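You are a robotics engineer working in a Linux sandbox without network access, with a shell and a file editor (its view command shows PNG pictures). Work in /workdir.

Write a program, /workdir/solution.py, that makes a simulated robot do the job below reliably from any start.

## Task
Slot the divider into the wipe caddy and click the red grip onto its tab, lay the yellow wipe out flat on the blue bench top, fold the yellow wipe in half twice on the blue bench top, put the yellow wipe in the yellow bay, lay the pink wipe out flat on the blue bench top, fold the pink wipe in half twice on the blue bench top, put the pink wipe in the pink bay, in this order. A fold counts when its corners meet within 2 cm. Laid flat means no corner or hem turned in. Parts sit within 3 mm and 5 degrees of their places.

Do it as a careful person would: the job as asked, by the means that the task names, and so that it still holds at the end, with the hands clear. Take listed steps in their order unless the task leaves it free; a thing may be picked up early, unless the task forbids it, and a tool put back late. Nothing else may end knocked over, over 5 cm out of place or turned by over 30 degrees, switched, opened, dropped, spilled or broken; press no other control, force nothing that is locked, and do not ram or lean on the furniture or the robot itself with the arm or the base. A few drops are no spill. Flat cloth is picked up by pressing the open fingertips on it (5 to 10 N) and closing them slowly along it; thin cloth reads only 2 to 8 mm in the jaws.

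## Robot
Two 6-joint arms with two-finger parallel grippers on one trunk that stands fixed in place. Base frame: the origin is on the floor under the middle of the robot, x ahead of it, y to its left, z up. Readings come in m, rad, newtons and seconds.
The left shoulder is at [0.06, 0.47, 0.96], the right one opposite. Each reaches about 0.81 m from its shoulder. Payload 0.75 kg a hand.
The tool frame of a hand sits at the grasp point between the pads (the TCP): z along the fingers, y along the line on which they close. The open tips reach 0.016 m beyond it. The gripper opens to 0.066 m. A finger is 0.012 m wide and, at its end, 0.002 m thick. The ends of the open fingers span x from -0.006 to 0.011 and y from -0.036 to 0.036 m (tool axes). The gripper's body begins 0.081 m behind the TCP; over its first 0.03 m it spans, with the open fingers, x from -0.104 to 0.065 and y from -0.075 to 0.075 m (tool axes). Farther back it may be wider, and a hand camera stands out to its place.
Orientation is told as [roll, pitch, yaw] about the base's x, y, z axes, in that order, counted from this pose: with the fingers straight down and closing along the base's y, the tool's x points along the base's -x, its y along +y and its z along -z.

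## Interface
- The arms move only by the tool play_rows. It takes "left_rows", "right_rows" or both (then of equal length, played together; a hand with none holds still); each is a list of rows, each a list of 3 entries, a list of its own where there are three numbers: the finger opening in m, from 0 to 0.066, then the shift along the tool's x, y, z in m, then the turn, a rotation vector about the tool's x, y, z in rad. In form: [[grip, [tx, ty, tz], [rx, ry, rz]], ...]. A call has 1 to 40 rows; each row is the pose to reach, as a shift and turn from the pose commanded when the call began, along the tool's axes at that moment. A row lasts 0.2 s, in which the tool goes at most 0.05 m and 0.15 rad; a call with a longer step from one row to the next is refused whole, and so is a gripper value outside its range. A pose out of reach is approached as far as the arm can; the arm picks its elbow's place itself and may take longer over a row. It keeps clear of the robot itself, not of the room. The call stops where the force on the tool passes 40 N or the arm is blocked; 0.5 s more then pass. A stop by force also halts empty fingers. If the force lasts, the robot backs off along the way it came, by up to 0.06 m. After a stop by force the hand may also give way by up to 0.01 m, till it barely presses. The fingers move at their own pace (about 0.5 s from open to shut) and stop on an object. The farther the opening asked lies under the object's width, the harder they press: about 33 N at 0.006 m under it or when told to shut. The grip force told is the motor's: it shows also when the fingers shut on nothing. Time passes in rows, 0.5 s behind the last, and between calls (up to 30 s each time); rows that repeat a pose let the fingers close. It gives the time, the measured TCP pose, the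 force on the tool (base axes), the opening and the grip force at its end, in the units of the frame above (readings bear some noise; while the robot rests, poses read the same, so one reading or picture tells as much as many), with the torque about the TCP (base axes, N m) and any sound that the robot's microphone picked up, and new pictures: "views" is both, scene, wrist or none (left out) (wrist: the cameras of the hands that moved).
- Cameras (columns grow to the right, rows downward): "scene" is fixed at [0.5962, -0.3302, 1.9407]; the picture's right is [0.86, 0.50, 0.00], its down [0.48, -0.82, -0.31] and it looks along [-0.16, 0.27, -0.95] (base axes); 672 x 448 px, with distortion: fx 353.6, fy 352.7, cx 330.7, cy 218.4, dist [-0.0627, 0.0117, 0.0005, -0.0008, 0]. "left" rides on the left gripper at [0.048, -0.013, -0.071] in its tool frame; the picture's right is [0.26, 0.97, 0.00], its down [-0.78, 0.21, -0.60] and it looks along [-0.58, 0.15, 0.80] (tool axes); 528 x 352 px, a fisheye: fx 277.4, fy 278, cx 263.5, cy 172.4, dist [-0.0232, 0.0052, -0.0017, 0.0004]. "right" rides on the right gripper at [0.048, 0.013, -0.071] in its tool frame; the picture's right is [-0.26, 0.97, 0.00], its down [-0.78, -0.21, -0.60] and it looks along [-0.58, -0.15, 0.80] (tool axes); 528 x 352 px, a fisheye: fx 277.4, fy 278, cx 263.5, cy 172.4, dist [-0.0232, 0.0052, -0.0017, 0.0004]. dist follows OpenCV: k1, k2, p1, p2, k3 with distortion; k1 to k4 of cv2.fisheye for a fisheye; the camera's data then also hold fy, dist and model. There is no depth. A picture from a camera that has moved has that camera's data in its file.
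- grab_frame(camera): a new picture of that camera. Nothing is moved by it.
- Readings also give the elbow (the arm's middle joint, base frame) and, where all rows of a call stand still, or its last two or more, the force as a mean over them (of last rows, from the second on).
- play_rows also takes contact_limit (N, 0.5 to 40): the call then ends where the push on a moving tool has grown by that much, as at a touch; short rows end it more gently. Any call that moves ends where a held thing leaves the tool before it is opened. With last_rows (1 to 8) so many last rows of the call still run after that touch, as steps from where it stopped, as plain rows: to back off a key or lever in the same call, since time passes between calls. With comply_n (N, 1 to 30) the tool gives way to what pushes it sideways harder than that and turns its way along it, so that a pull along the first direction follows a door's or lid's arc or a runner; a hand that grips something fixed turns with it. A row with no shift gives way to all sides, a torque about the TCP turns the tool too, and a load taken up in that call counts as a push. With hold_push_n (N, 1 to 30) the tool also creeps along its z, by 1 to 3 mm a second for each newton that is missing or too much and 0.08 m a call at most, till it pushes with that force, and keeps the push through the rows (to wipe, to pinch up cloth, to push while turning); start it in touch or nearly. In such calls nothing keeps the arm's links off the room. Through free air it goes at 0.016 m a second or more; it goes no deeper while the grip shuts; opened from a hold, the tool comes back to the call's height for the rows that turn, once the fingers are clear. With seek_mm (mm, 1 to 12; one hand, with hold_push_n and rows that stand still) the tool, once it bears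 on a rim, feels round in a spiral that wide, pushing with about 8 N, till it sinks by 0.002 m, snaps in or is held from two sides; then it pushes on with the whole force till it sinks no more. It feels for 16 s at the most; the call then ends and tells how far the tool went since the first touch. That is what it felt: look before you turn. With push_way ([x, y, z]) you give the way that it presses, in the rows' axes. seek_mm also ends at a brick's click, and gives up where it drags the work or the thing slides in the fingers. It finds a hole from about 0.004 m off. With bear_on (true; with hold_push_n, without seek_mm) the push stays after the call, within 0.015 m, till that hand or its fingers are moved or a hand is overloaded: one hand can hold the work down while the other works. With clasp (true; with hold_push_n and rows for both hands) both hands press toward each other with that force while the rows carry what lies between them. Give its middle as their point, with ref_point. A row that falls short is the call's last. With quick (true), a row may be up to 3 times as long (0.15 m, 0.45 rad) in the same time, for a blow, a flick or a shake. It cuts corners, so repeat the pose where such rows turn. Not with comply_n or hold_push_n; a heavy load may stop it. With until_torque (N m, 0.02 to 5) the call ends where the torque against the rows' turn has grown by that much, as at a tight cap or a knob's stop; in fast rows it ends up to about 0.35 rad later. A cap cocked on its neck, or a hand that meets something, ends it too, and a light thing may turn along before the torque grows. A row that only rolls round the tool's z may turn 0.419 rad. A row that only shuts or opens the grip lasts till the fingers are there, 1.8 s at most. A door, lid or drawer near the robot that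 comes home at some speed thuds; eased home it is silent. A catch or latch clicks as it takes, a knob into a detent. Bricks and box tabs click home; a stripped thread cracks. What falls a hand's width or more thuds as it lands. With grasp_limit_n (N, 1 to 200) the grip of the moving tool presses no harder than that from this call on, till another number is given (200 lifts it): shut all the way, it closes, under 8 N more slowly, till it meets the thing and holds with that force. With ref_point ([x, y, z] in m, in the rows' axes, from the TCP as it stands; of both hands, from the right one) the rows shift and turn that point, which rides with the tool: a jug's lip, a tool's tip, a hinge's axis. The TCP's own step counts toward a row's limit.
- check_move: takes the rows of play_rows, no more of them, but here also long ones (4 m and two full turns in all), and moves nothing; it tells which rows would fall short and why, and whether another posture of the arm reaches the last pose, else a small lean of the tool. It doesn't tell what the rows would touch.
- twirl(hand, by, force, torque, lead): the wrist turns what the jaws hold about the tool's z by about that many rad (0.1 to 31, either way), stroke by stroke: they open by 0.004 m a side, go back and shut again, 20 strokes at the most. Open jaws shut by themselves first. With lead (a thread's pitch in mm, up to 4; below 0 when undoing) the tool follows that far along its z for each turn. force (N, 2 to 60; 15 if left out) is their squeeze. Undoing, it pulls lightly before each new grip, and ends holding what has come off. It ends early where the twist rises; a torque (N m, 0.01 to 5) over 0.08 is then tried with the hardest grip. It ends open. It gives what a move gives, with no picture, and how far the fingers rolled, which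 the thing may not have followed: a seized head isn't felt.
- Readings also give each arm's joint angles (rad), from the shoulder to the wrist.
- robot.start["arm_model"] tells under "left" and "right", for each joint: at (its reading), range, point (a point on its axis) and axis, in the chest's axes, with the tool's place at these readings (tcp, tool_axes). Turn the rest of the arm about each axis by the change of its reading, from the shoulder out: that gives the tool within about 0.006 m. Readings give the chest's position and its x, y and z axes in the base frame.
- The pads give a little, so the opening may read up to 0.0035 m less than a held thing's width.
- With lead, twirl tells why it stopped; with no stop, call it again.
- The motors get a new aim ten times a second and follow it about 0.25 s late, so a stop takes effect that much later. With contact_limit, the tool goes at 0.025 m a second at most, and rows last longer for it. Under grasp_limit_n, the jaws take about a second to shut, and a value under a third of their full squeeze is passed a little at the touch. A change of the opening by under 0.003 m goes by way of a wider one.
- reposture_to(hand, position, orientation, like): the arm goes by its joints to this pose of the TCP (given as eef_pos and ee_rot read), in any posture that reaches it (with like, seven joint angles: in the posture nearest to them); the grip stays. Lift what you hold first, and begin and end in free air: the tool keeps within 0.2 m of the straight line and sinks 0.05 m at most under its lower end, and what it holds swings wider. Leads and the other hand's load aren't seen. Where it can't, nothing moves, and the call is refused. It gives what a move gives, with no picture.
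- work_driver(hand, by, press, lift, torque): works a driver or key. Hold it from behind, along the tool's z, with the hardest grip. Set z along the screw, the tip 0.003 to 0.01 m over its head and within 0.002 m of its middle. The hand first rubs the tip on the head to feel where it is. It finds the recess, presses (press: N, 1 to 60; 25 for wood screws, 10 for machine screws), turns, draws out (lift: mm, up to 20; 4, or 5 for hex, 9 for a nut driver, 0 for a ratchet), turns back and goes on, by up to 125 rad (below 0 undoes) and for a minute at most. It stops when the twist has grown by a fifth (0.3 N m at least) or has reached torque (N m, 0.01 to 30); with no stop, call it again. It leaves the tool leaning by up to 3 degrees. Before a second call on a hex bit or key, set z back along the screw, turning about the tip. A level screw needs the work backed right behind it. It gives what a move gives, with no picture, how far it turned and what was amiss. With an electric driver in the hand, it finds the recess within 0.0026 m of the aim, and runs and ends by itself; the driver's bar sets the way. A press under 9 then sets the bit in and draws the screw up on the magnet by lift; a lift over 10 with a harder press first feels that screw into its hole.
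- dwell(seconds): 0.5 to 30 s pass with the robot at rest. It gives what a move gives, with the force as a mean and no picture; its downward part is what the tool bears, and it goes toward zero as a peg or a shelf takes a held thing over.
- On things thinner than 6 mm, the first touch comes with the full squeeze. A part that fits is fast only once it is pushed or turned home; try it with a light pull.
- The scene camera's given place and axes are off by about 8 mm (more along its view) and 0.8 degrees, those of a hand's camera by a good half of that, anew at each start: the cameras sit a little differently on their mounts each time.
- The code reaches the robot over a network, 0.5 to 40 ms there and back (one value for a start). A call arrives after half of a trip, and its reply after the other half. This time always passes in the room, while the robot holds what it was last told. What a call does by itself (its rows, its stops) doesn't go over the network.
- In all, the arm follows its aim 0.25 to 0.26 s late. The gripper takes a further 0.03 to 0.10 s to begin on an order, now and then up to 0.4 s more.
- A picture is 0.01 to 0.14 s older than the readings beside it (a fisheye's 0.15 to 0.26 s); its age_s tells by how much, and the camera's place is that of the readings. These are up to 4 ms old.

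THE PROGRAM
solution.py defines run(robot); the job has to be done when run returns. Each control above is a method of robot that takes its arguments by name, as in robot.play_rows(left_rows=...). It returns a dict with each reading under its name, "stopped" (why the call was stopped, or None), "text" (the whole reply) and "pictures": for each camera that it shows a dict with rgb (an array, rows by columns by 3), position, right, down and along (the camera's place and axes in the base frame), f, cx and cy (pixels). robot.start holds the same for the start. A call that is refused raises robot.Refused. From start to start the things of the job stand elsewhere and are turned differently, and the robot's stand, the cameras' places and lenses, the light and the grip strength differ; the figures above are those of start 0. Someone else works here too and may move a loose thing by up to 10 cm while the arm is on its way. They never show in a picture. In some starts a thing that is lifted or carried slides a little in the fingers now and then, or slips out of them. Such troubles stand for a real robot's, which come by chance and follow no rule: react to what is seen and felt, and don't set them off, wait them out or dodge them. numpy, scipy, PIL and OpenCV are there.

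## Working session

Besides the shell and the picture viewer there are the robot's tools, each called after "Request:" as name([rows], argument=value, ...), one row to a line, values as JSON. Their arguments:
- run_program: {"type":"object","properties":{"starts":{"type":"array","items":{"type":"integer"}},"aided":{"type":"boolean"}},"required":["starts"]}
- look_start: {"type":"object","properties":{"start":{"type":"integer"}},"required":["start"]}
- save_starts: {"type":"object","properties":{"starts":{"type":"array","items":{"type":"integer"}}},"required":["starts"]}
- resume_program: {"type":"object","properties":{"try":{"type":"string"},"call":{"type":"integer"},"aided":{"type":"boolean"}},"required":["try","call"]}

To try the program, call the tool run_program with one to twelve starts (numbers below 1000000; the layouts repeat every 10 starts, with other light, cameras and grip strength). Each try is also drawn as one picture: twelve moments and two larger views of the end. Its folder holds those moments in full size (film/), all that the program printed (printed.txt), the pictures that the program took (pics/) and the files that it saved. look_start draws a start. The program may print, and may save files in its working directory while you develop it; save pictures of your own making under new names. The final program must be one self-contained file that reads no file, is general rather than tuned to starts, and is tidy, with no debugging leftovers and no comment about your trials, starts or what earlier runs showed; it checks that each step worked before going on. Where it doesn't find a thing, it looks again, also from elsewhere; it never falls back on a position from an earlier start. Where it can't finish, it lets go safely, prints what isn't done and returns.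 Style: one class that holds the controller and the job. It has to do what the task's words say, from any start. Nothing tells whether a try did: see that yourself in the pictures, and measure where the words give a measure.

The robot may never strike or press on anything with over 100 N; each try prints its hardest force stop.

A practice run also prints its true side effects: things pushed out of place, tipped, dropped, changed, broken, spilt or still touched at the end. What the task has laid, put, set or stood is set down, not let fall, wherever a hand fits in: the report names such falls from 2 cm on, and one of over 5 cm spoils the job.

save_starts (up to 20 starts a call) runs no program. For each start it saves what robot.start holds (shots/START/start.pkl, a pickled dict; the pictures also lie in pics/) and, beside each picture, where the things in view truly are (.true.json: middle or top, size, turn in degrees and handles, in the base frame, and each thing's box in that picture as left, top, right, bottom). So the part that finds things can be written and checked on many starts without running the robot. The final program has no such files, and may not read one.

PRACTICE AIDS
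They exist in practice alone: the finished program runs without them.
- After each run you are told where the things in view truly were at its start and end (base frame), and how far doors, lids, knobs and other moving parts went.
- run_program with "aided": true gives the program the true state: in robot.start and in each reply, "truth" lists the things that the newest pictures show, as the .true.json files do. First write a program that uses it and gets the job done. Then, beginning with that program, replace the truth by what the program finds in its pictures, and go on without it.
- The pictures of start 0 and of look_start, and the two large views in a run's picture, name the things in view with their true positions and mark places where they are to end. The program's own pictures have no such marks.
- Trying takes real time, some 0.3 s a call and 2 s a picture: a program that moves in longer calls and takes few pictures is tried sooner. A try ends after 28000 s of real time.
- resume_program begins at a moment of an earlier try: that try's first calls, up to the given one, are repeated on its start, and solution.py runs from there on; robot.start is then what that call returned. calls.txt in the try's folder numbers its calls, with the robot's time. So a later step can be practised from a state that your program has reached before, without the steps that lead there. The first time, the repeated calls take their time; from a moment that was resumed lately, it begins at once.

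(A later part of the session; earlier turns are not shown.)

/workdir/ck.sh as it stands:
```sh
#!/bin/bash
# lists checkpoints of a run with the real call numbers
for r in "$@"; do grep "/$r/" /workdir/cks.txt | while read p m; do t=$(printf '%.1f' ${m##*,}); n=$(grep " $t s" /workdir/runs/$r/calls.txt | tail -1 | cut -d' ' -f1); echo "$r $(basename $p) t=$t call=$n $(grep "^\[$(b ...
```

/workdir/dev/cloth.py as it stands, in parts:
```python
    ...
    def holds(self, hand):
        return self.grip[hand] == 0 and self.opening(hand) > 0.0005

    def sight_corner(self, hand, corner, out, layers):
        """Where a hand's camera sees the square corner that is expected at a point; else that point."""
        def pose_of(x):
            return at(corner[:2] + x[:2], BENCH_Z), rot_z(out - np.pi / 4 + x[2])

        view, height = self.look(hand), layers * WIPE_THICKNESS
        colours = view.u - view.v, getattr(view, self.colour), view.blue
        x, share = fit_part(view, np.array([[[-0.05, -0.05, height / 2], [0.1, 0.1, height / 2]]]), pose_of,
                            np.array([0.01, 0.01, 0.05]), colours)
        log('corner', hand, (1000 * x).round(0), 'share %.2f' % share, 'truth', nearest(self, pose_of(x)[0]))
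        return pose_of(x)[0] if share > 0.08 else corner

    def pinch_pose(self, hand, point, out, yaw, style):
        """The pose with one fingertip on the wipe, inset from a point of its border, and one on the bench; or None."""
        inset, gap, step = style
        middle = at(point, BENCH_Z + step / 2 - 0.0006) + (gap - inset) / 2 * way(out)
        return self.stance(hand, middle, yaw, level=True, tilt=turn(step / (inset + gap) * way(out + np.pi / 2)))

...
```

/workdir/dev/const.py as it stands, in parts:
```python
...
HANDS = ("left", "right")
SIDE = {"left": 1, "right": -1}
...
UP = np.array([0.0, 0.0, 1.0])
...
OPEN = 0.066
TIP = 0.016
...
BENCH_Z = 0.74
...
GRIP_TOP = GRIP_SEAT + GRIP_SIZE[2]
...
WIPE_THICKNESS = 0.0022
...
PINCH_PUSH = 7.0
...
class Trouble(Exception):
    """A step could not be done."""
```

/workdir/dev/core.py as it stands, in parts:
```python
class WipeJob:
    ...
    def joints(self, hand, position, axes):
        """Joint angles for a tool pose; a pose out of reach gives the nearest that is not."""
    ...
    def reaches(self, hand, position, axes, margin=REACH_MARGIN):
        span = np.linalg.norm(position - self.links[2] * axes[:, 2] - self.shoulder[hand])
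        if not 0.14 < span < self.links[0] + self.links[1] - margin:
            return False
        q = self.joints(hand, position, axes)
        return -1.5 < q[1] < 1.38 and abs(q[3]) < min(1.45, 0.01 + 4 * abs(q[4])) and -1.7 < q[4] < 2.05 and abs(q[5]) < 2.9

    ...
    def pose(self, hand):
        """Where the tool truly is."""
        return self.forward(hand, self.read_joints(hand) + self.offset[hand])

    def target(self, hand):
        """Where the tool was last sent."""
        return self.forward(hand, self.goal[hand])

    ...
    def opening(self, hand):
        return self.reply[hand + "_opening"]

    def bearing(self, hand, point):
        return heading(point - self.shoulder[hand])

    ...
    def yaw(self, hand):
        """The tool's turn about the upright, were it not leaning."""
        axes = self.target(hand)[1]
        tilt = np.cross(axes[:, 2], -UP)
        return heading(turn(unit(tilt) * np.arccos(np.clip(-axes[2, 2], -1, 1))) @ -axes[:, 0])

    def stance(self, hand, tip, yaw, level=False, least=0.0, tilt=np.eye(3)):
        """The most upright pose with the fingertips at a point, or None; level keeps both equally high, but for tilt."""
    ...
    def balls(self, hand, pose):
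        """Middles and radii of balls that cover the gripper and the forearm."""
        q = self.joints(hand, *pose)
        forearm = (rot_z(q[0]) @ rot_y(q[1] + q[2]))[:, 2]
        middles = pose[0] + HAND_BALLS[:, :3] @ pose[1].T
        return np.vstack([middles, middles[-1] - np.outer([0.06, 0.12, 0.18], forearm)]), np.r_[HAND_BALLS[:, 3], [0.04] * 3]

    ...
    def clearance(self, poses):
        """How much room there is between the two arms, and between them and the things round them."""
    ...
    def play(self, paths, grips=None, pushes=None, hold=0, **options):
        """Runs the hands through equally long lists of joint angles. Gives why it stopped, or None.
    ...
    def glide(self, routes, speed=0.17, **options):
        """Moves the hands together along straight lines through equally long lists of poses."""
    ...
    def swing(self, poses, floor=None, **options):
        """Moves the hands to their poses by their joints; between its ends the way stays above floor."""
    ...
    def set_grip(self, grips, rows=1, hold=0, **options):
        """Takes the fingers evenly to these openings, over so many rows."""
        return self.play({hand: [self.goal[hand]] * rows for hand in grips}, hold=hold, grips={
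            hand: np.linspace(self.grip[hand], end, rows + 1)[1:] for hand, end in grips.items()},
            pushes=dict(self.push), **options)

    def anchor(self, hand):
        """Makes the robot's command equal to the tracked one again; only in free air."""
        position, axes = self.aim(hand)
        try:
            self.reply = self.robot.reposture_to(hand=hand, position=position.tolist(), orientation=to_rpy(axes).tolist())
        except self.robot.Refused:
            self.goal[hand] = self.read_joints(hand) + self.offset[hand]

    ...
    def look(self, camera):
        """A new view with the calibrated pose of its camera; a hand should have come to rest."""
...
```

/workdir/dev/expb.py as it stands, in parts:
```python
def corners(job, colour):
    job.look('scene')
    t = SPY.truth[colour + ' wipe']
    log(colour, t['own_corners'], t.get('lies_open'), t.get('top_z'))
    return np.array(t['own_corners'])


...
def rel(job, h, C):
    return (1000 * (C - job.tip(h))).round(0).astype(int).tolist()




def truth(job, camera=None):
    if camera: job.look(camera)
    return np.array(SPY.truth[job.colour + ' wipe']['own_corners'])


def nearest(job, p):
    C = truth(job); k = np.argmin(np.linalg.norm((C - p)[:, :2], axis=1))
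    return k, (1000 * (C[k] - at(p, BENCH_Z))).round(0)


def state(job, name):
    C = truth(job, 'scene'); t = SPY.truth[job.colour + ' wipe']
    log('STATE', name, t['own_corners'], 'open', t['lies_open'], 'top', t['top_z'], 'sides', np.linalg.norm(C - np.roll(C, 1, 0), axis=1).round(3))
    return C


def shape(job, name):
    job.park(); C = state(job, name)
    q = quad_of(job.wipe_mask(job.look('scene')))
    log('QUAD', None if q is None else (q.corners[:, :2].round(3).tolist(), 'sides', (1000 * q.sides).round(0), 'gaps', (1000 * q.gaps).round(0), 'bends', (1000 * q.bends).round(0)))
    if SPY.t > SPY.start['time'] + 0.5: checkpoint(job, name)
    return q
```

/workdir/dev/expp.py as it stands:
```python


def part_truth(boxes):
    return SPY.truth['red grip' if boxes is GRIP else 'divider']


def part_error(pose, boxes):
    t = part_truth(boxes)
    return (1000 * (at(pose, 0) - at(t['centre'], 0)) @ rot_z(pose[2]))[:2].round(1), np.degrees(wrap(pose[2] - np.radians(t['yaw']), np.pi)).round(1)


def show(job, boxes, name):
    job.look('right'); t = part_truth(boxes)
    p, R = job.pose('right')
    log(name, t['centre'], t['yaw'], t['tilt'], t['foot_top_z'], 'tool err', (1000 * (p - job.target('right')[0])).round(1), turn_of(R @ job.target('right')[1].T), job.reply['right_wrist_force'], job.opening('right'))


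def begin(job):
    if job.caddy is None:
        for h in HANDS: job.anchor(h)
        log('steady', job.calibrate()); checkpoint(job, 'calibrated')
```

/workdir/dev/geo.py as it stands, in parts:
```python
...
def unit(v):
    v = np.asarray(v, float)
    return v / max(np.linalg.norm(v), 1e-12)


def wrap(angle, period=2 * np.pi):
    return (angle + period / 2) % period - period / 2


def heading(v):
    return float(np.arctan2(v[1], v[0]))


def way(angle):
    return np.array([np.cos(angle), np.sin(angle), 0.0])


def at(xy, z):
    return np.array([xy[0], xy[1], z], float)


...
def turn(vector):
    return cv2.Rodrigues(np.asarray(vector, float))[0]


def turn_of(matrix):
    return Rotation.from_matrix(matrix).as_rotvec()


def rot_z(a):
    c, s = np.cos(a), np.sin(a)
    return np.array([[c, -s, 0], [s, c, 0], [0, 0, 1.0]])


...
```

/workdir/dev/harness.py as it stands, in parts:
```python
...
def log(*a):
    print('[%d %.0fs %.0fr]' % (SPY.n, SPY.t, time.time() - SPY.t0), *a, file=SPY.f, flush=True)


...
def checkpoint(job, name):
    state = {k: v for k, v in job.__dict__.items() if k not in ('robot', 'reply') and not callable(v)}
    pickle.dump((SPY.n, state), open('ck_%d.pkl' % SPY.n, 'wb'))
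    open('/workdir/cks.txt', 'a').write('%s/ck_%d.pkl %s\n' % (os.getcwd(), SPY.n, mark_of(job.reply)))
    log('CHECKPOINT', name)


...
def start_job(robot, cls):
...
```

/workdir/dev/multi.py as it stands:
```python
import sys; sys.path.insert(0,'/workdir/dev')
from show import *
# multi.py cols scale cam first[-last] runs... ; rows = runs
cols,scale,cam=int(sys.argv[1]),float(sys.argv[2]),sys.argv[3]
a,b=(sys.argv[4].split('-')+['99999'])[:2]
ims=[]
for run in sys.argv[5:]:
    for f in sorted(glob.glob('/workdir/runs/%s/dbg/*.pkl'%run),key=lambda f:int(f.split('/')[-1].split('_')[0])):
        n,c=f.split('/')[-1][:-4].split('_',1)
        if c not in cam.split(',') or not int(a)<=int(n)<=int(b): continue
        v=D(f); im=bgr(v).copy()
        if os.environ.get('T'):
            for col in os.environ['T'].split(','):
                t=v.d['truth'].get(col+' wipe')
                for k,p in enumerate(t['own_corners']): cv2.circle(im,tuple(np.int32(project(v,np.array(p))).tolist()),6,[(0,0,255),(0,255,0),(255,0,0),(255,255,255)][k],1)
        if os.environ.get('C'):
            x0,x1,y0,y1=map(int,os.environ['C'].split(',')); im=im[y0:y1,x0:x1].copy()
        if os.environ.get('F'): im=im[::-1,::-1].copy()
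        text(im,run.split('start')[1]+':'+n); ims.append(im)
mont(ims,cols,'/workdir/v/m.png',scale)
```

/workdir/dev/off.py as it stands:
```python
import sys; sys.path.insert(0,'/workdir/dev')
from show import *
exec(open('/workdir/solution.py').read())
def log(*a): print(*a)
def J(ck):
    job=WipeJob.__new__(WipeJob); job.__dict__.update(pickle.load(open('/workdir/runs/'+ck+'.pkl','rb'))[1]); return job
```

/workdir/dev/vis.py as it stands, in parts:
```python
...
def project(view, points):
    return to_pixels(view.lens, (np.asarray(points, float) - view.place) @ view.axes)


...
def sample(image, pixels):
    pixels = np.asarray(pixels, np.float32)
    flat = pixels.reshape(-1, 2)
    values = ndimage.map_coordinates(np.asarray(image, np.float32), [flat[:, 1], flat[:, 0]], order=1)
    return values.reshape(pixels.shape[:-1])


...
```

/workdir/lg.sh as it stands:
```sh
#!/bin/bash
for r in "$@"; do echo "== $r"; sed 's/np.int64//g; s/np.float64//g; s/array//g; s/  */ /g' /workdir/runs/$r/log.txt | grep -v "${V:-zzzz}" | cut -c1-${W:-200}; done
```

View /workdir/v/m.png

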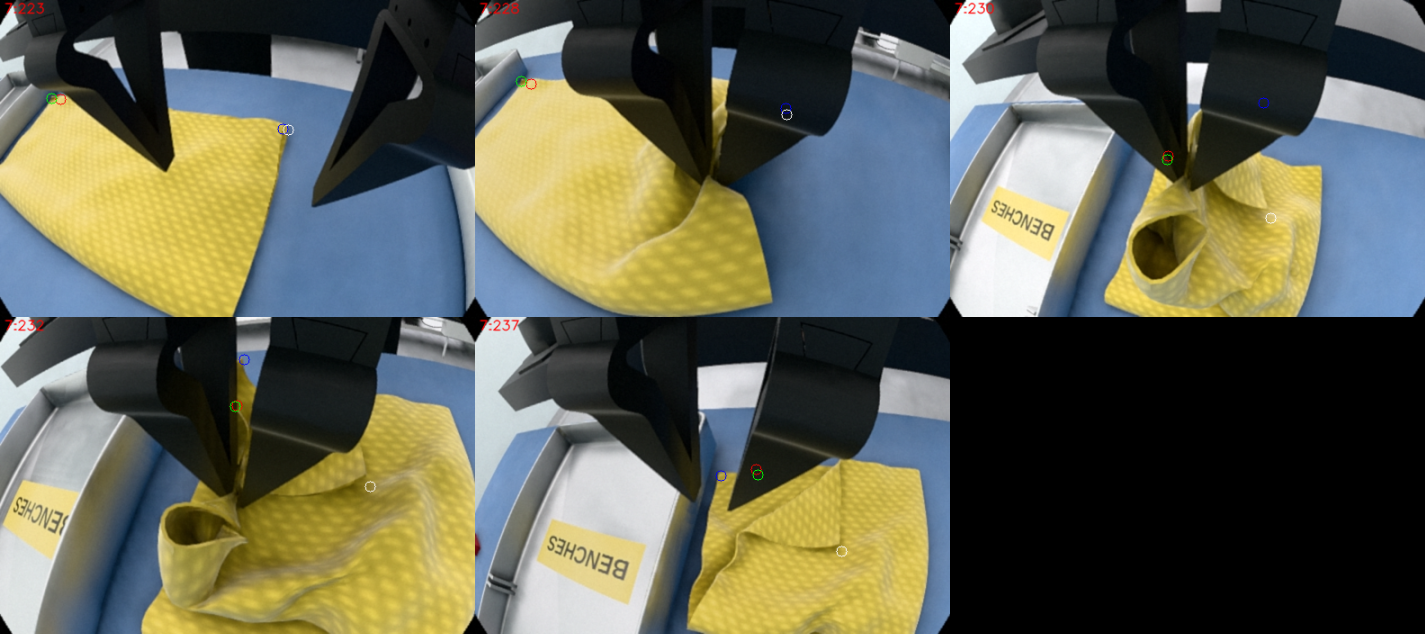

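```bash
cd /workdir && cat > dev/exp9.py <<'EOF'


def turn_strip(job, q, goal, r=0.115, push=5.0, width=0.0, dz=0.004):
    centre = at(q.corners.mean(0), BENCH_Z + dz)
    a0 = heading(q.corners[2] + q.corners[3] - q.corners[0] - q.corners[1])
    marks = {h: [] for h in HANDS}
    for t in np.linspace(0, 1, 9):
        c = centre + t * (at(goal, centre[2]) - centre); a = a0 * (1 - t)
        for h in HANDS:
            p = c + SIDE[h] * r * way(a)
            marks[h].append(np.r_[p, job.bearing(h, p)])
    poses = [{h: job.stance(h, m[k][:3], m[k][3], least=0.3) for h, m in marks.items()} for k in range(9)]
    log('room', [job.clearance(p).round(3) for p in poses])
    job.swing({h: (p[0] + 0.04 * UP, p[1]) for h, p in poses[0].items()}, grips=dict.fromkeys(HANDS, width), floor=GRIP_TOP + 0.04)
    for h in HANDS: job.anchor(h)
    job.glide({h: [poses[0][h]] for h in HANDS}, speed=0.06)
    job.play({h: [job.goal[h]] * 2 for h in HANDS}, pushes=dict.fromkeys(HANDS, [push / 2, push]), hold=1)
    for h in HANDS: job.look(h)
    job.glide({h: [p[h] for p in poses[1:5]] for h in HANDS}, speed=0.06, pushes=dict.fromkeys(HANDS, push), hold=1)
    for h in HANDS: job.look(h); log(h, (1000 * (job.pose(h)[0] - job.target(h)[0])).round(1))
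    state(job, 'half')
    job.glide({h: [p[h] for p in poses[5:]] for h in HANDS}, speed=0.06, pushes=dict.fromkeys(HANDS, push), hold=1)
    for h in HANDS: job.look(h); log(h, (1000 * (job.pose(h)[0] - job.target(h)[0])).round(1))
    job.glide({h: [(job.target(h)[0] + 0.08 * UP, job.target(h)[1])] for h in HANDS})


def run(robot):
    job = start_job(robot, WipeJob)
    q = shape(job, 'strip')
    turn_strip(job, q, [0.41, 0.03])
    q = shape(job, 'turned')
EOF
./build.sh core.py cloth.py parts.py harness.py expb.py expp.py exp9.py
```

```text
(no output)
```

Request:
resume_program(try="032_start7", call=214, aided=true)

```text
start 7: the program ran to its end; ended at 345 s after 20 calls; force stops 0; side effects: none; picture: runs/035_start7/film.png
truly, at the start (base frame, m): divider middle [0.628, -0.429, 0.779], turned 9.0 degrees; red grip middle [0.444, -0.522, 0.751], turned 74.0 degrees; yellow wipe middle [0.341, 0.409, 0.764], its own corners [[0.316, 0.518, 0.745], [0.33, 0.421, 0.745], [0.439, 0.32, 0.774], [0.283, 0.446, 0.745]], 21% lying open; blue bench top top [0.51, 0.05, 0.74], turned -90.0 degrees; yellow bay top [0.355, -0.25, 0.744], turned -90.0 degrees; pink wipe middle [0.558, 0.413, 0.764], its own corners [[0.588, 0.489, 0.741], [0.534, 0.406, 0.741], [0.537, 0.286, 0.741], [0.667, 0.435, 0.759]], 24% lying open; pink bay top [0.555, -0.25, 0.744], turned -90.0 degrees; white wash tray middle [0.35, 0.426, 0.752], turned -85.0 degrees; black wash tray middle [0.67, 0.303, 0.752], turned -83.0 degrees
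truly, at the end (base frame, m): divider middle [0.628, -0.429, 0.779], turned 9.0 degrees; red grip middle [0.444, -0.522, 0.751], turned 74.0 degrees; yellow wipe middle [0.412, 0.027, 0.743], its own corners [[0.262, 0.08, 0.741], [0.27, 0.069, 0.755], [0.542, 0.114, 0.746], [0.545, 0.115, 0.745]], 50% lying open; blue bench top top [0.51, 0.05, 0.74], turned -90.0 degrees; yellow bay top [0.357, -0.252, 0.744], turned -91.0 degrees; pink wipe middle [0.558, 0.413, 0.764], its own corners [[0.588, 0.489, 0.741], [0.534, 0.406, 0.741], [0.537, 0.286, 0.741], [0.667, 0.435, 0.759]], 24% lying open; pink bay top [0.557, -0.255, 0.744], turned -91.0 degrees; white wash tray middle [0.35, 0.426, 0.752], turned -85.0 degrees
```

```bash
cd /workdir && R=$(ls runs | tail -1); ./lg.sh $R; F=1 T=yellow python3 dev/multi.py 3 0.8 left,right 0 $R
```

```text
== 035_start7
[0 321s 0r] resumed ['/workdir/runs/032_start7/ck_217.pkl'] ((0.00019999999999997797), '/workdir/runs/032_start7/ck_217.pkl')
[218 321s 1r] STATE strip [[0.279, -0.128, 0.741], [0.292, -0.123, 0.754], [0.283, 0.157, 0.746], [0.283, 0.161, 0.746]] open 0.52 top 0.754 sides [0.289 0.019 0.28 0.004]
[219 321s 2r] QUAD ([[0.275, -0.133], [0.421, -0.138], [0.424, 0.164], [0.28, 0.156]], 'sides', ([146., 302., 145., 289.]), 'gaps', ([9., 4., 6., 3.]), 'bends', ([2., 1., 2., 2.]))
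[219 321s 2r] room [(0.011), (0.013), (0.014), (0.017), (0.024), (0.036), (0.04), (0.041), (0.046)]
[228 334s 38r] left [-1.9 -2.1 -0.5]
[229 334s 39r] right [ 5.8 -1.3 2.1]
[230 334s 40r] STATE half [[0.238, -0.051, 0.743], [0.253, -0.052, 0.757], [0.423, 0.168, 0.746], [0.424, 0.171, 0.745]] open 0.49 top 0.757 sides [0.29 0.021 0.278 0.003]
[232 337s 55r] left [ 3. 4.6 -0.5]
[233 337s 57r] right [ 3.5 -0.2 2.1]
[236 345s 70r] STATE turned [[0.262, 0.08, 0.741], [0.27, 0.069, 0.755], [0.542, 0.114, 0.746], [0.545, 0.115, 0.745]] open 0.5 top 0.755 sides [0.285 0.02 0.276 0.003]
[237 345s 71r] QUAD ([[0.275, -0.062], [0.565, -0.032], [0.537, 0.114], [0.256, 0.08]], 'sides', ([292., 148., 282., 143.]), 'gaps', ([4., 7., 2., 8.]), 'bends', ([3., 2., 4., 2.]))
[237 345s 71r] CHECKPOINT turned
```

View /workdir/v/m.png

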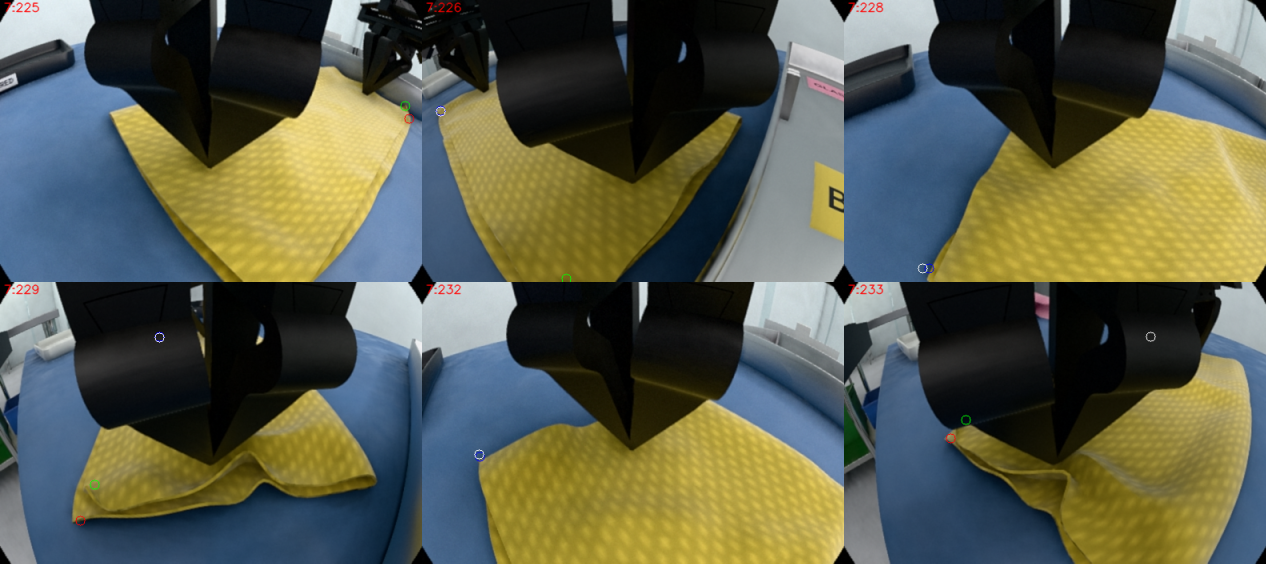

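```bash
cd /workdir && cat > /tmp/r1.py <<'EOF'
exec(open('/workdir/dev/off.py').read())
job=J('032_start7/ck_217'); job.trays={}
print(job.links, job.shoulder)
for name,b in (('L0',(0.51,0.05)),('L2',(0.56,0.10)),('L4',(0.46,0)),('L8',(0.56,0.15))):
    job.bench=np.r_[b,0]; job.caddy=np.r_[b[0]-0.055,b[1]-0.30,0]
    near=max(b[0]-0.285,0.24); edge=job.caddy[1]+0.1
    print(name,'near',near,'edge',edge)
    for dy in (0.09,0.11,0.13,0.15):
      for head in (0,-0.25):
        c=np.array([near+0.145+0.07*abs(head),edge+dy+0.14*abs(head),BENCH_Z]); row=[]
        for out in ((1,1),(1,-1),(-1,-1)):
            poses={}
            for h,o in zip(HANDS,out):
                p=c+0.135*way(head)+SIDE[h]*0.0475*way(head+np.pi/2)
                poses[h]=job.stance(h,p,head+o*SIDE[h]*np.pi/2,level=True,least=0.38)
            if any(p is None for p in poses.values()): row.append([h for h in HANDS if poses[h] is None]); continue
            row.append(([float(np.arccos(-p[1][2,2]).round(2)) for p in poses.values()], round(job.clearance(poses),3), round(min((job.balls(h,p)[0][6:,2]-job.balls(h,p)[1][6:]).min() for h,p in poses.items())-BENCH_Z,3)))
        print('  ',dy,head,row)
EOF
python3 /tmp/r1.py | sed 's/np.float64//g'
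```

```text
[0.3059 0.3    0.1997] {'left': array([0.0601, 0.47  , 0.96  ]), 'right': array([ 0.0601, -0.47  ,  0.96  ])}
L0 near 0.24 edge -0.15
   0.09 0 [([0.64, 0.38], (0.006), (0.015)), ([0.64, 0.38], (0.004), (0.015)), ([0.64, 0.38], (0.004), (0.022))]
   0.09 -0.25 [['left'], ['left'], ['left']]
   0.11 0 [([0.5, 0.38], (0.009), (0.034)), ([0.5, 0.38], (0.004), (0.034)), ([0.5, 0.38], (-0.015), (0.034))]
   0.11 -0.25 [['left'], ['left'], ['left']]
   0.13 0 [([0.4, 0.38], (0.009), (0.046)), ([0.4, 0.38], (0.005), (0.044)), ([0.4, 0.38], (-0.029), (0.043))]
   0.13 -0.25 [['left'], ['left'], ['left']]
   0.15 0 [([0.38, 0.38], (0.009), (0.049)), ([0.38, 0.38], (0.004), (0.044)), ([0.38, 0.38], (-0.032), (0.044))]
   0.15 -0.25 [['left'], ['left'], ['left']]
L2 near 0.2750000000000001 edge -0.09999999999999998
   0.09 0 [([0.64, 0.5], (-0.006), (0.015)), ([0.64, 0.5], (-0.006), (0.015)), ([0.64, 0.5], (-0.006), (0.022))]
   0.09 -0.25 [['left'], ['left'], ['left']]
   0.11 0 [([0.5, 0.64], (-0.025), (0.015)), ([0.5, 0.64], (-0.018), (0.022)), ([0.5, 0.64], (-0.018), (0.022))]
   0.11 -0.25 [['left'], ['left'], ['left']]
   0.13 0 [['right'], ['right'], ['right']]
   0.13 -0.25 [['left'], ['left'], ['left']]
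   0.15 0 [['right'], ['right'], ['right']]
   0.15 -0.25 [['left'], ['left'], ['left']]
L4 near 0.24 edge -0.19999999999999998
   0.09 0 [['left'], ['left'], ['left']]
   0.09 -0.25 [['left'], ['left'], ['left']]
   0.11 0 [['left'], ['left'], ['left']]
   0.11 -0.25 [['left'], ['left'], ['left']]
   0.13 0 [([0.76, 0.38], (0.009), (-0.001)), ([0.76, 0.38], (0.005), (-0.001)), ([0.76, 0.38], (0.005), (0.01))]
   0.13 -0.25 [['left'], ['left'], ['left']]
   0.15 0 [([0.56, 0.38], (0.009), (0.026)), ([0.56, 0.38], (0.012), (0.026)), ([0.56, 0.38], (-0.006), (0.029))]
   0.15 -0.25 [['left'], ['left'], ['left']]
L8 near 0.2750000000000001 edge -0.04999999999999999
   0.09 0 [['right'], ['right'], ['right']]
   0.09 -0.25 [['left'], ['left'], ['left']]
   0.11 0 [['right'], ['right'], ['right']]
   0.11 -0.25 [['left'], ['left'], ['left']]
   0.13 0 [['right'], ['right'], ['right']]
   0.13 -0.25 [['left', 'right'], ['left', 'right'], ['left', 'right']]
   0.15 0 [['right'], ['right'], ['right']]
   0.15 -0.25 [['left', 'right'], ['left', 'right'], ['left', 'right']]
```

```bash
cd /workdir && python3 - <<'EOF'
s=open('dev/cloth.py').read()
a=s.index("    def pinch_pose(")
new='''    def pinch_pose(self, hand, point, out, yaw, style, lean=0.0):
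        """The pose with one fingertip on the wipe, inset from a point of its border, and one on the bench."""
        inset, gap, step = style
        middle = at(point, BENCH_Z + step / 2 - 0.0006) + (gap - inset) / 2 * way(out)
        return self.stance(hand, middle, yaw, True, lean, turn(step / (inset + gap) * way(out + np.pi / 2)))

    def hover(self, poses, height=0.045, grip=OPEN):
        self.swing({hand: (position + height * UP, axes) for hand, (position, axes) in poses.items()},
                   grips=dict.fromkeys(poses, grip), floor=GRIP_TOP + 0.04)
        for hand in poses:
            self.anchor(hand)

    def pinch(self, poses, outs, style, push=PINCH_PUSH):
        """Presses the open fingertips down across the wipe's border, closes them slowly and lifts a little."""
        width, steps = style[0] + style[1], np.linspace(0, 1, 6)[1:]
        self.glide({hand: [(position + 0.03 * UP, axes), (position, axes)] for hand, (position, axes) in poses.items()},
                   grips=dict.fromkeys(poses, width), speed=0.06)
        self.play({hand: [self.goal[hand]] * 2 for hand in poses}, pushes=dict.fromkeys(poses, [push / 2, push]), hold=1)
        for h in poses: log('down', h, (1000 * (self.pose(h)[0] - poses[h][0])).round(1), (turn_of(self.pose(h)[1] @ poses[h][1].T) @ way(outs[h] + np.pi / 2)).round(3))
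        self.play({hand: [self.joints(hand, position - t * width / 2 * way(outs[hand]), axes) for t in steps]
                   for hand, (position, axes) in poses.items()},
                  grips=dict.fromkeys(poses, width * (1 - steps)), pushes=dict.fromkeys(poses, push))
        self.glide({hand: [(self.target(hand)[0] + 0.015 * UP - 0.003 * way(outs[hand]), axes)]
                    for hand, (_, axes) in poses.items()}, speed=0.06, hold=1)
        for h in poses: self.look(h); log('pinched', h, self.opening(h), rel(self, h, truth(self)))
        return all(self.holds(hand) for hand in poses)

    def leaning(self, hand, tip, axes):
        """The pose with the fingertips at a point, leaning from these axes no more than the arm's reach needs."""
        for lean in np.arange(0, 0.8, 0.02):
            leant = turn(lean * way(self.bearing(hand, tip) - np.pi / 2)) @ axes
            if self.reaches(hand, tip - TIP * leant[:, 2], leant, 0.01):
                return tip - TIP * leant[:, 2], leant
        raise Trouble("the %s hand cannot reach" % hand)

    def lead(self, routes, axes, **options):
        """Takes the fingertips together through equally long lists of points, each tool with its axes."""
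        return self.glide({hand: [self.leaning(hand, tip, axes[hand]) for tip in route] for hand, route in routes.items()},
                          **options)

    def let_go(self, outs, stroke=0.03):
        """Opens the fingers a little, strokes what they held flat toward these headings and lifts the hands."""
        self.set_grip({hand: self.opening(hand) + 0.011 for hand in outs})
        ends = {hand: self.tip(hand) + stroke * way(outs[hand]) for hand in outs}
        axes = {hand: self.target(hand)[1] for hand in outs}
        self.lead({hand: [ends[hand]] for hand in outs}, axes, speed=0.04)
        self.lead({hand: [ends[hand] + 0.07 * UP] for hand in outs}, axes)

    # ------------------------------------------------------------ folding

    def fold(self, quad, layers, style, aside, lean, height):
        """Lays the near side of the wipe on the far one, a hand beside each corner."""
        near, far = {"right": 0, "left": 3}, {"right": 1, "left": 2}
        across = [unit(quad.corners[ends["left"]] - quad.corners[ends["right"]]) for ends in (near, far)]
        back, ahead = heading(across[0]) + np.pi / 2, heading(across[1]) - np.pi / 2

        def pinch_at(hand, corner):
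            return self.pinch_pose(hand, corner - SIDE[hand] * aside * across[0], back, back - SIDE[hand] * np.pi / 2, style, lean)

        def lay_at(hand, corner):
            return at(corner, BENCH_Z + 0.003 + 2 * layers * WIPE_THICKNESS) - SIDE[hand] * aside * across[1] - (style[0] - 0.003) * way(ahead)

        poses = {hand: pinch_at(hand, quad.corners[near[hand]]) for hand in HANDS}
        log('room', self.clearance(poses), [np.arccos(-p[1][2, 2]).round(2) for p in poses.values()])
        self.hover(poses)
        poses = {hand: pinch_at(hand, self.sight_corner(hand, quad.corners[near[hand]], quad.outs[near[hand]], layers)) for hand in HANDS}
        if not self.pinch(poses, dict.fromkeys(HANDS, back), style):
            return False
        axes = {hand: rot_z(ahead - back + np.pi) @ poses[hand][1] for hand in HANDS}
        starts = {hand: at(self.tip(hand), BENCH_Z) for hand in HANDS}
        self.lead({hand: [starts[hand] + 0.02 * way(back) + 0.06 * UP, starts[hand] + 0.02 * way(back) + height * UP] for hand in HANDS}, axes, speed=0.1, hold=1)
        C = truth(self, 'scene'); log('slid', (1000 * (C[np.argsort(-C[:, 0])[:2]].mean(0) - quad.corners[1:3].mean(0))).round(0))
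        slid = C[np.argsort(-C[:, 0])[:2]].mean(0)[0] + 0.0035 - quad.corners[1:3].mean(0)[0]
        goals = {hand: quad.corners[far[hand]] + slid * way(ahead) for hand in HANDS}
        self.lead({hand: [lay_at(hand, goals[hand]) - a * way(ahead) + z * UP for a, z in ((0.13, 0.105), (0.08, 0.09), (0.04, 0.06))]
                   for hand in HANDS}, axes, speed=0.1, hold=2)
        if not all(self.holds(hand) for hand in HANDS):
            return False
        ends = {hand: lay_at(hand, self.sight_corner(hand, goals[hand], quad.outs[far[hand]], layers)) for hand in HANDS}
        self.lead({hand: [ends[hand] + 0.02 * UP, ends[hand]] for hand in HANDS}, axes, speed=0.06, hold=1)
        held = all(self.holds(hand) for hand in HANDS)
        log('room', self.clearance({h: self.target(h) for h in HANDS}), [np.arccos(-self.target(h)[1][2, 2]).round(2) for h in HANDS])
        for hand in HANDS: self.look(hand); log('laid', rel(self, hand, truth(self)))
        self.let_go(dict.fromkeys(HANDS, ahead))
        for hand in HANDS: self.anchor(hand); self.look(hand)
        return held

    def slide(self, quad, middle, yaw, layers):
        """Presses on both ends of a strip and slides it over the bench until it lies at middle, its length along yaw."""
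        centre = at(quad.corners.mean(0), BENCH_Z + layers * WIPE_THICKNESS)
        length = quad.corners[2:].mean(0) - quad.corners[:2].mean(0)
        routes = {hand: [] for hand in HANDS}
        for t in np.linspace(0, 1, 9):
            angle = heading(length) + t * wrap(yaw - heading(length))
            for hand in HANDS:
                tip = centre + t * (at(middle, centre[2]) - centre) + SIDE[hand] * (np.linalg.norm(length) / 2 - 0.03) * way(angle)
                routes[hand].append(self.stance(hand, tip, angle - SIDE[hand] * np.pi / 2, least=0.2))
        log('room', [self.clearance({h: routes[h][k] for h in HANDS}).round(3) for k in range(9)])
        self.hover({hand: routes[hand][0] for hand in HANDS}, grip=0.0)
        self.glide({hand: routes[hand][:1] for hand in HANDS}, speed=0.06)
        self.play({hand: [self.goal[hand]] * 2 for hand in HANDS}, pushes=dict.fromkeys(HANDS, [2.5, 5.0]))
        self.glide({hand: routes[hand][1:] for hand in HANDS}, speed=0.07, pushes=dict.fromkeys(HANDS, 5.0), hold=1)
        for h in HANDS: self.look(h)
        self.glide({hand: [(self.target(hand)[0] + 0.08 * UP, self.target(hand)[1])] for hand in HANDS})
'''
open('dev/cloth.py','w').write(s[:a]+new)
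EOF
cat > dev/exp6.py <<'EOF'


def run(robot):
    job = start_job(robot, WipeJob)
    q = shape(job, 'flat')
    if not job.fold(q, 1, (0.025, 0.008, 0.002), 0.035, 0.1, 0.12): return
    q = shape(job, 'strip')
    job.slide(q, [0.40, 0.02], 0.0, 2)
    q = shape(job, 'turned')
    if not job.fold(q, 2, (0.028, 0.009, 0.003), 0.025, 0.38, 0.12): return
    q = shape(job, 'pack')
EOF
./build.sh core.py cloth.py parts.py harness.py expb.py expp.py exp6.py
```

```text
(no output)
```

Request:
resume_program(try="025_start7", call=186, aided=true)

```text
start 7: the program ran to its end; ended at 378 s after 73 calls; force stops 0; side effects: none; picture: runs/036_start7/film.png
truly, at the start (base frame, m): divider middle [0.628, -0.429, 0.779], turned 9.0 degrees; red grip middle [0.444, -0.522, 0.751], turned 74.0 degrees; yellow wipe middle [0.341, 0.409, 0.764], its own corners [[0.316, 0.518, 0.745], [0.33, 0.421, 0.745], [0.439, 0.32, 0.774], [0.283, 0.446, 0.745]], 21% lying open; blue bench top top [0.51, 0.05, 0.74], turned -90.0 degrees; yellow bay top [0.355, -0.25, 0.744], turned -90.0 degrees; pink wipe middle [0.558, 0.413, 0.764], its own corners [[0.588, 0.489, 0.741], [0.534, 0.406, 0.741], [0.537, 0.286, 0.741], [0.667, 0.435, 0.759]], 24% lying open; pink bay top [0.555, -0.25, 0.744], turned -90.0 degrees; white wash tray middle [0.35, 0.426, 0.752], turned -85.0 degrees; black wash tray middle [0.67, 0.303, 0.752], turned -83.0 degrees
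truly, at the end (base frame, m): divider middle [0.628, -0.429, 0.779], turned 9.0 degrees; red grip middle [0.444, -0.522, 0.751], turned 74.0 degrees; yellow wipe middle [0.432, 0.036, 0.748], its own corners [[0.508, -0.047, 0.744], [0.372, 0.068, 0.773], [0.499, -0.023, 0.741], [0.497, -0.047, 0.741]], 27% lying open; blue bench top top [0.51, 0.05, 0.74], turned -90.0 degrees; yellow bay top [0.357, -0.252, 0.744], turned -91.0 degrees; pink wipe middle [0.558, 0.413, 0.764], its own corners [[0.588, 0.489, 0.741], [0.534, 0.406, 0.741], [0.537, 0.286, 0.741], [0.667, 0.435, 0.759]], 24% lying open; pink bay top [0.557, -0.255, 0.744], turned -91.0 degrees; white wash tray middle [0.35, 0.426, 0.752], turned -85.0 degrees
```

```bash
cd /workdir && R=$(ls runs | tail -1); ./lg.sh $R; F=1 T=yellow python3 dev/multi.py 4 0.65 left,right 0 $R
```

```text
== 036_start7
[0 289s 0r] resumed ['/workdir/runs/025_start7/ck_186.pkl'] ((0.3139999999999998), '/workdir/runs/032_start7/ck_217.pkl')
[187 289s 1r] STATE flat [[0.28, -0.127, 0.741], [0.565, -0.125, 0.741], [0.573, 0.155, 0.746], [0.283, 0.158, 0.755]] open 1.0 top 0.755 sides [0.285 0.285 0.28 0.29 ]
[188 289s 2r] QUAD ([[0.274, -0.132], [0.566, -0.131], [0.564, 0.16], [0.274, 0.16]], 'sides', ([292., 291., 290., 293.]), 'gaps', ([9., 9., 6., 5.]), 'bends', ([3., 2., 2., 2.]))
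[188 289s 2r] room 0.031687652757451536 [(0.12), (0.12)]
[192 297s 13r] corner left [ 0. 6. -37.] share 0.28 truth ((3), ([ 8., -8., 15.]))
[193 297s 14r] corner right [-1. -3. 23.] share 0.33 truth ((0), ([7., 8., 1.]))
[195 300s 19r] down left [0.4 0.2 0.4] -0.0
[195 300s 19r] down right [1. 0.2 2. ] -0.001
[198 303s 28r] pinched left 0.002 [[-4, -250, 13], [246, -260, -14], [257, 23, -9], [5, 9, 28]]
[199 303s 29r] pinched right 0.0019 [[-2, -19, 13], [248, -29, -14], [259, 254, -9], [7, 240, 28]]
[201 305s 34r] slid [-73. -3. 4.]
[203 308s 45r] corner left [ -1. -4. -48.] share 0.28 truth ((2), ([ 5., -5., 6.]))
[204 308s 46r] corner right [-7. -7. 14.] share 0.25 truth ((1), ([-4., 11., 1.]))
[205 310s 56r] room 0.01981690739190122 [(0.12), (0.12)]
[206 310s 57r] laid [[-8, -246, 13], [8, -249, -6], [28, 28, -6], [2, 10, 26]]
[207 310s 58r] laid [[-4, -22, 13], [12, -25, -6], [32, 252, -6], [6, 234, 26]]
[216 320s 73r] STATE strip [[0.518, -0.136, 0.752], [0.503, -0.13, 0.741], [0.522, 0.149, 0.741], [0.545, 0.145, 0.741]] open 0.53 top 0.755 sides [0.283 0.02 0.28 0.023]
[217 320s 74r] QUAD ([[0.365, -0.132], [0.509, -0.14], [0.536, 0.147], [0.385, 0.167]], 'sides', ([144., 289., 153., 300.]), 'gaps', ([7., 5., 6., 6.]), 'bends', ([1., 4., 2., 3.]))
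[217 320s 74r] CHECKPOINT strip
[217 320s 74r] room [(0.006), (0.007), (0.012), (0.023), (0.038), (0.047), (0.056), (0.042), (0.034)]
[229 346s 103r] STATE turned [[0.269, -0.062, 0.751], [0.273, -0.047, 0.741], [0.553, -0.032, 0.741], [0.551, -0.055, 0.741]] open 0.51 top 0.755 sides [0.282 0.018 0.28 0.023]
[230 346s 104r] QUAD ([[0.265, -0.059], [0.549, -0.051], [0.553, 0.102], [0.253, 0.088]], 'sides', ([285., 153., 300., 147.]), 'gaps', ([5., 3., 8., 5.]), 'bends', ([4., 2., 3., 2.]))
[230 346s 104r] CHECKPOINT turned
[230 346s 104r] room 0.009323218480652075 [(0.39), (0.39)]
[234 354s 112r] corner left [-1. -1. 4.] share 0.36 truth ((1), ([ 20., -134., 1.]))
[235 354s 113r] corner right [-1. -6. 40.] share 0.30 truth ((0), ([ 5., 3., 11.]))
[237 357s 117r] down left [ 1.9 -2.4 1.2] 0.0
[237 357s 117r] down right [0.5 1.3 3.1] -0.003
[240 360s 127r] pinched left 0.002 [[22, -126, 8], [-10, -109, -15], [254, -91, -15], [252, -114, -15]]
[241 360s 128r] pinched right 0.0019 [[14, -23, 8], [-18, -6, -15], [246, 12, -15], [244, -11, -15]]
[243 362s 135r] slid [-68. -61. 1.]
[245 365s 149r] corner left [ 4. 4. -102.] share 0.29 truth ((2), ([ -13., -134., 1.]))
[246 365s 151r] corner right [ -11. -1. -157.] share 0.26 truth ((3), ([0., 1., 1.]))
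[247 367s 159r] room 0.021287081223478277 [(0.39), (0.39)]
[248 367s 161r] laid [[-6, -126, 9], [-104, -15, 36], [20, -108, -11], [17, -132, -11]]
[249 367s 162r] laid [[12, -18, 9], [-86, 92, 36], [38, 0, -11], [35, -24, -11]]
[258 378s 187r] STATE pack [[0.508, -0.047, 0.744], [0.372, 0.068, 0.773], [0.499, -0.023, 0.741], [0.497, -0.047, 0.741]] open 0.27 top 0.774 sides [0.011 0.18 0.159 0.024]
[259 378s 188r] QUAD ([[0.35, -0.042], [0.507, -0.046], [0.506, 0.106], [0.366, 0.11]], 'sides', ([157., 152., 139., 152.]), 'gaps', ([16., 6., 10., 4.]), 'bends', ([1., 6., 3., 2.]))
[259 378s 188r] CHECKPOINT pack
```

View /workdir/v/m.png

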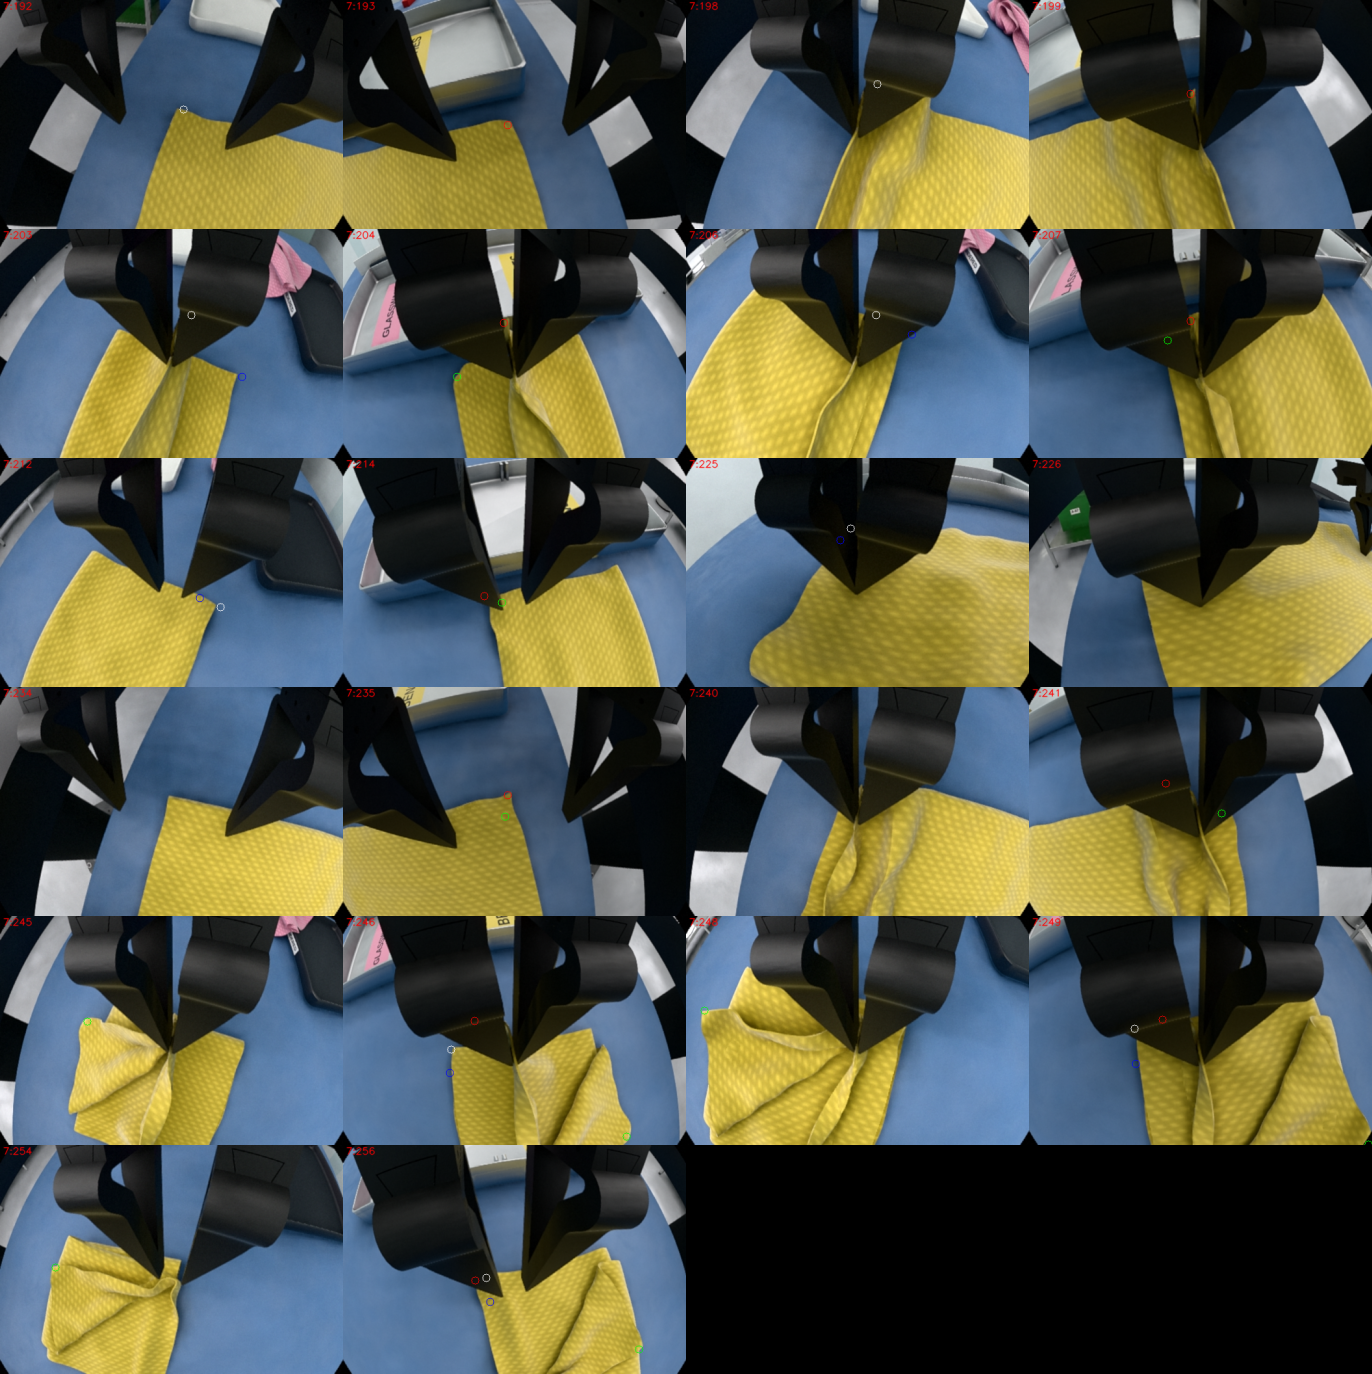

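```bash
cd /workdir && ./ck.sh 036_start7 && python3 - <<'EOF'
s=open('dev/cloth.py').read()
a=s.index("    def sight_corner("); b=s.index("    def pinch_pose(")
new='''    def sight_corner(self, hand, corner, ahead, aside, layers):
        """Where a hand's camera sees the corner that is expected at a point, or None.

        The wipe ends there toward the two directions ahead and aside."""
        def border(start, along, across, offsets):
            steps = np.arange(-0.04, 0.04, 0.0005)
            pixels = project(view, start + offsets[:, None, None] * across + steps[:, None] * along)
            cloth, bare = (sample(mask, pixels) > 0.5 for mask in (getattr(view, self.colour), view.blue))
            ends = cloth[:, :-7] & ~cloth[:, 1:-6] & bare[:, 7:]
            found = [steps[np.flatnonzero(line)[-1]] for line in ends if line.any()]
            return np.median(found) if len(found) > 2 else None

        view, corner = self.look(hand), at(corner, BENCH_Z + layers * WIPE_THICKNESS)
        beyond = border(corner, ahead, aside, np.arange(-0.045, -0.014, 0.003))
        if beyond is None:
            log('corner not seen')
            return None
        beside = border(corner + beyond * ahead, aside, ahead, np.arange(-0.026, -0.007, 0.002))
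        seen = corner + beyond * ahead + (beside or 0.0) * aside
        log('corner', hand, round(1000 * beyond), beside and round(1000 * beside), 'truth', nearest(self, seen))
        return seen

'''
s=s[:a]+new+s[b:]
s=s.replace("self.sight_corner(hand, quad.corners[near[hand]], quad.outs[near[hand]], layers)","self.sight_corner(hand, quad.corners[near[hand]], way(back), SIDE[hand] * across[0], layers)")
s=s.replace("self.sight_corner(hand, goals[hand], quad.outs[far[hand]], layers)","self.sight_corner(hand, goals[hand], way(ahead), SIDE[hand] * across[1], layers)")
s=s.replace("""        C = truth(self, 'scene'); log('slid', (1000 * (C[np.argsort(-C[:, 0])[:2]].mean(0) - quad.corners[1:3].mean(0))).round(0))
        slid = C[np.argsort(-C[:, 0])[:2]].mean(0)[0] + 0.0035 - quad.corners[1:3].mean(0)[0]
""","        slid = -0.07\n")
s=s.replace("        self.let_go(dict.fromkeys(HANDS, ahead))\n","        checkpoint(self, 'laid')\n        self.let_go(dict.fromkeys(HANDS, ahead))\n")
open('dev/cloth.py','w').write(s)
EOF
cat > dev/exp10.py <<'EOF'


def trial(job, q, styles, aside=0.025, lean=0.38, push=7):
    near = {"right": 0, "left": 3}
    across = unit(q.corners[3] - q.corners[0]); back = heading(across) + np.pi / 2
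    pa = lambda h, c: job.pinch_pose(h, c - SIDE[h] * aside * across, back, back - SIDE[h] * np.pi / 2, styles[h], lean)
    job.hover({h: pa(h, q.corners[near[h]]) for h in HANDS})
    poses = {h: pa(h, job.sight_corner(h, q.corners[near[h]], way(back), SIDE[h] * across, 2)) for h in HANDS}
    width = styles['left'][0] + styles['left'][1]
    job.glide({h: [(p + 0.03 * UP, a), (p, a)] for h, (p, a) in poses.items()}, grips=dict.fromkeys(poses, width), speed=0.06)
    job.play({h: [job.goal[h]] * 2 for h in poses}, pushes=dict.fromkeys(poses, [push / 2, push]), hold=1)
    for h in poses: job.look(h); log('down', h, styles[h], (1000 * (job.pose(h)[0] - poses[h][0])).round(1))
    for steps in (np.array([0.2, 0.4, 0.6]), np.array([0.8, 1.0])):
        job.play({h: [job.joints(h, p - t * width / 2 * way(back), a) for t in steps] for h, (p, a) in poses.items()},
                 grips=dict.fromkeys(poses, width * (1 - steps)), pushes=dict.fromkeys(poses, push), hold=1)
        for h in poses: job.look(h); log(h, job.opening(h), (1000 * (job.pose(h)[0] - poses[h][0])).round(1))
    job.glide({h: [(job.target(h)[0] + 0.03 * UP, a)] for h, (p, a) in poses.items()}, speed=0.06, hold=1)
    for h in poses: job.look(h); log('pinched', h, job.opening(h), rel(job, h, truth(job)))


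def run(robot):
    job = start_job(robot, WipeJob)
    q = shape(job, 'turned')
    trial(job, q, {'left': (0.028, 0.009, 0.0045), 'right': (0.028, 0.009, 0.006)})
EOF
./build.sh core.py cloth.py parts.py harness.py expb.py expp.py exp10.py
```

```text
036_start7 ck_217.pkl t=320.0 call=215  strip
036_start7 ck_230.pkl t=345.7 call=228  turned
036_start7 ck_259.pkl t=378.0 call=258  pack
```

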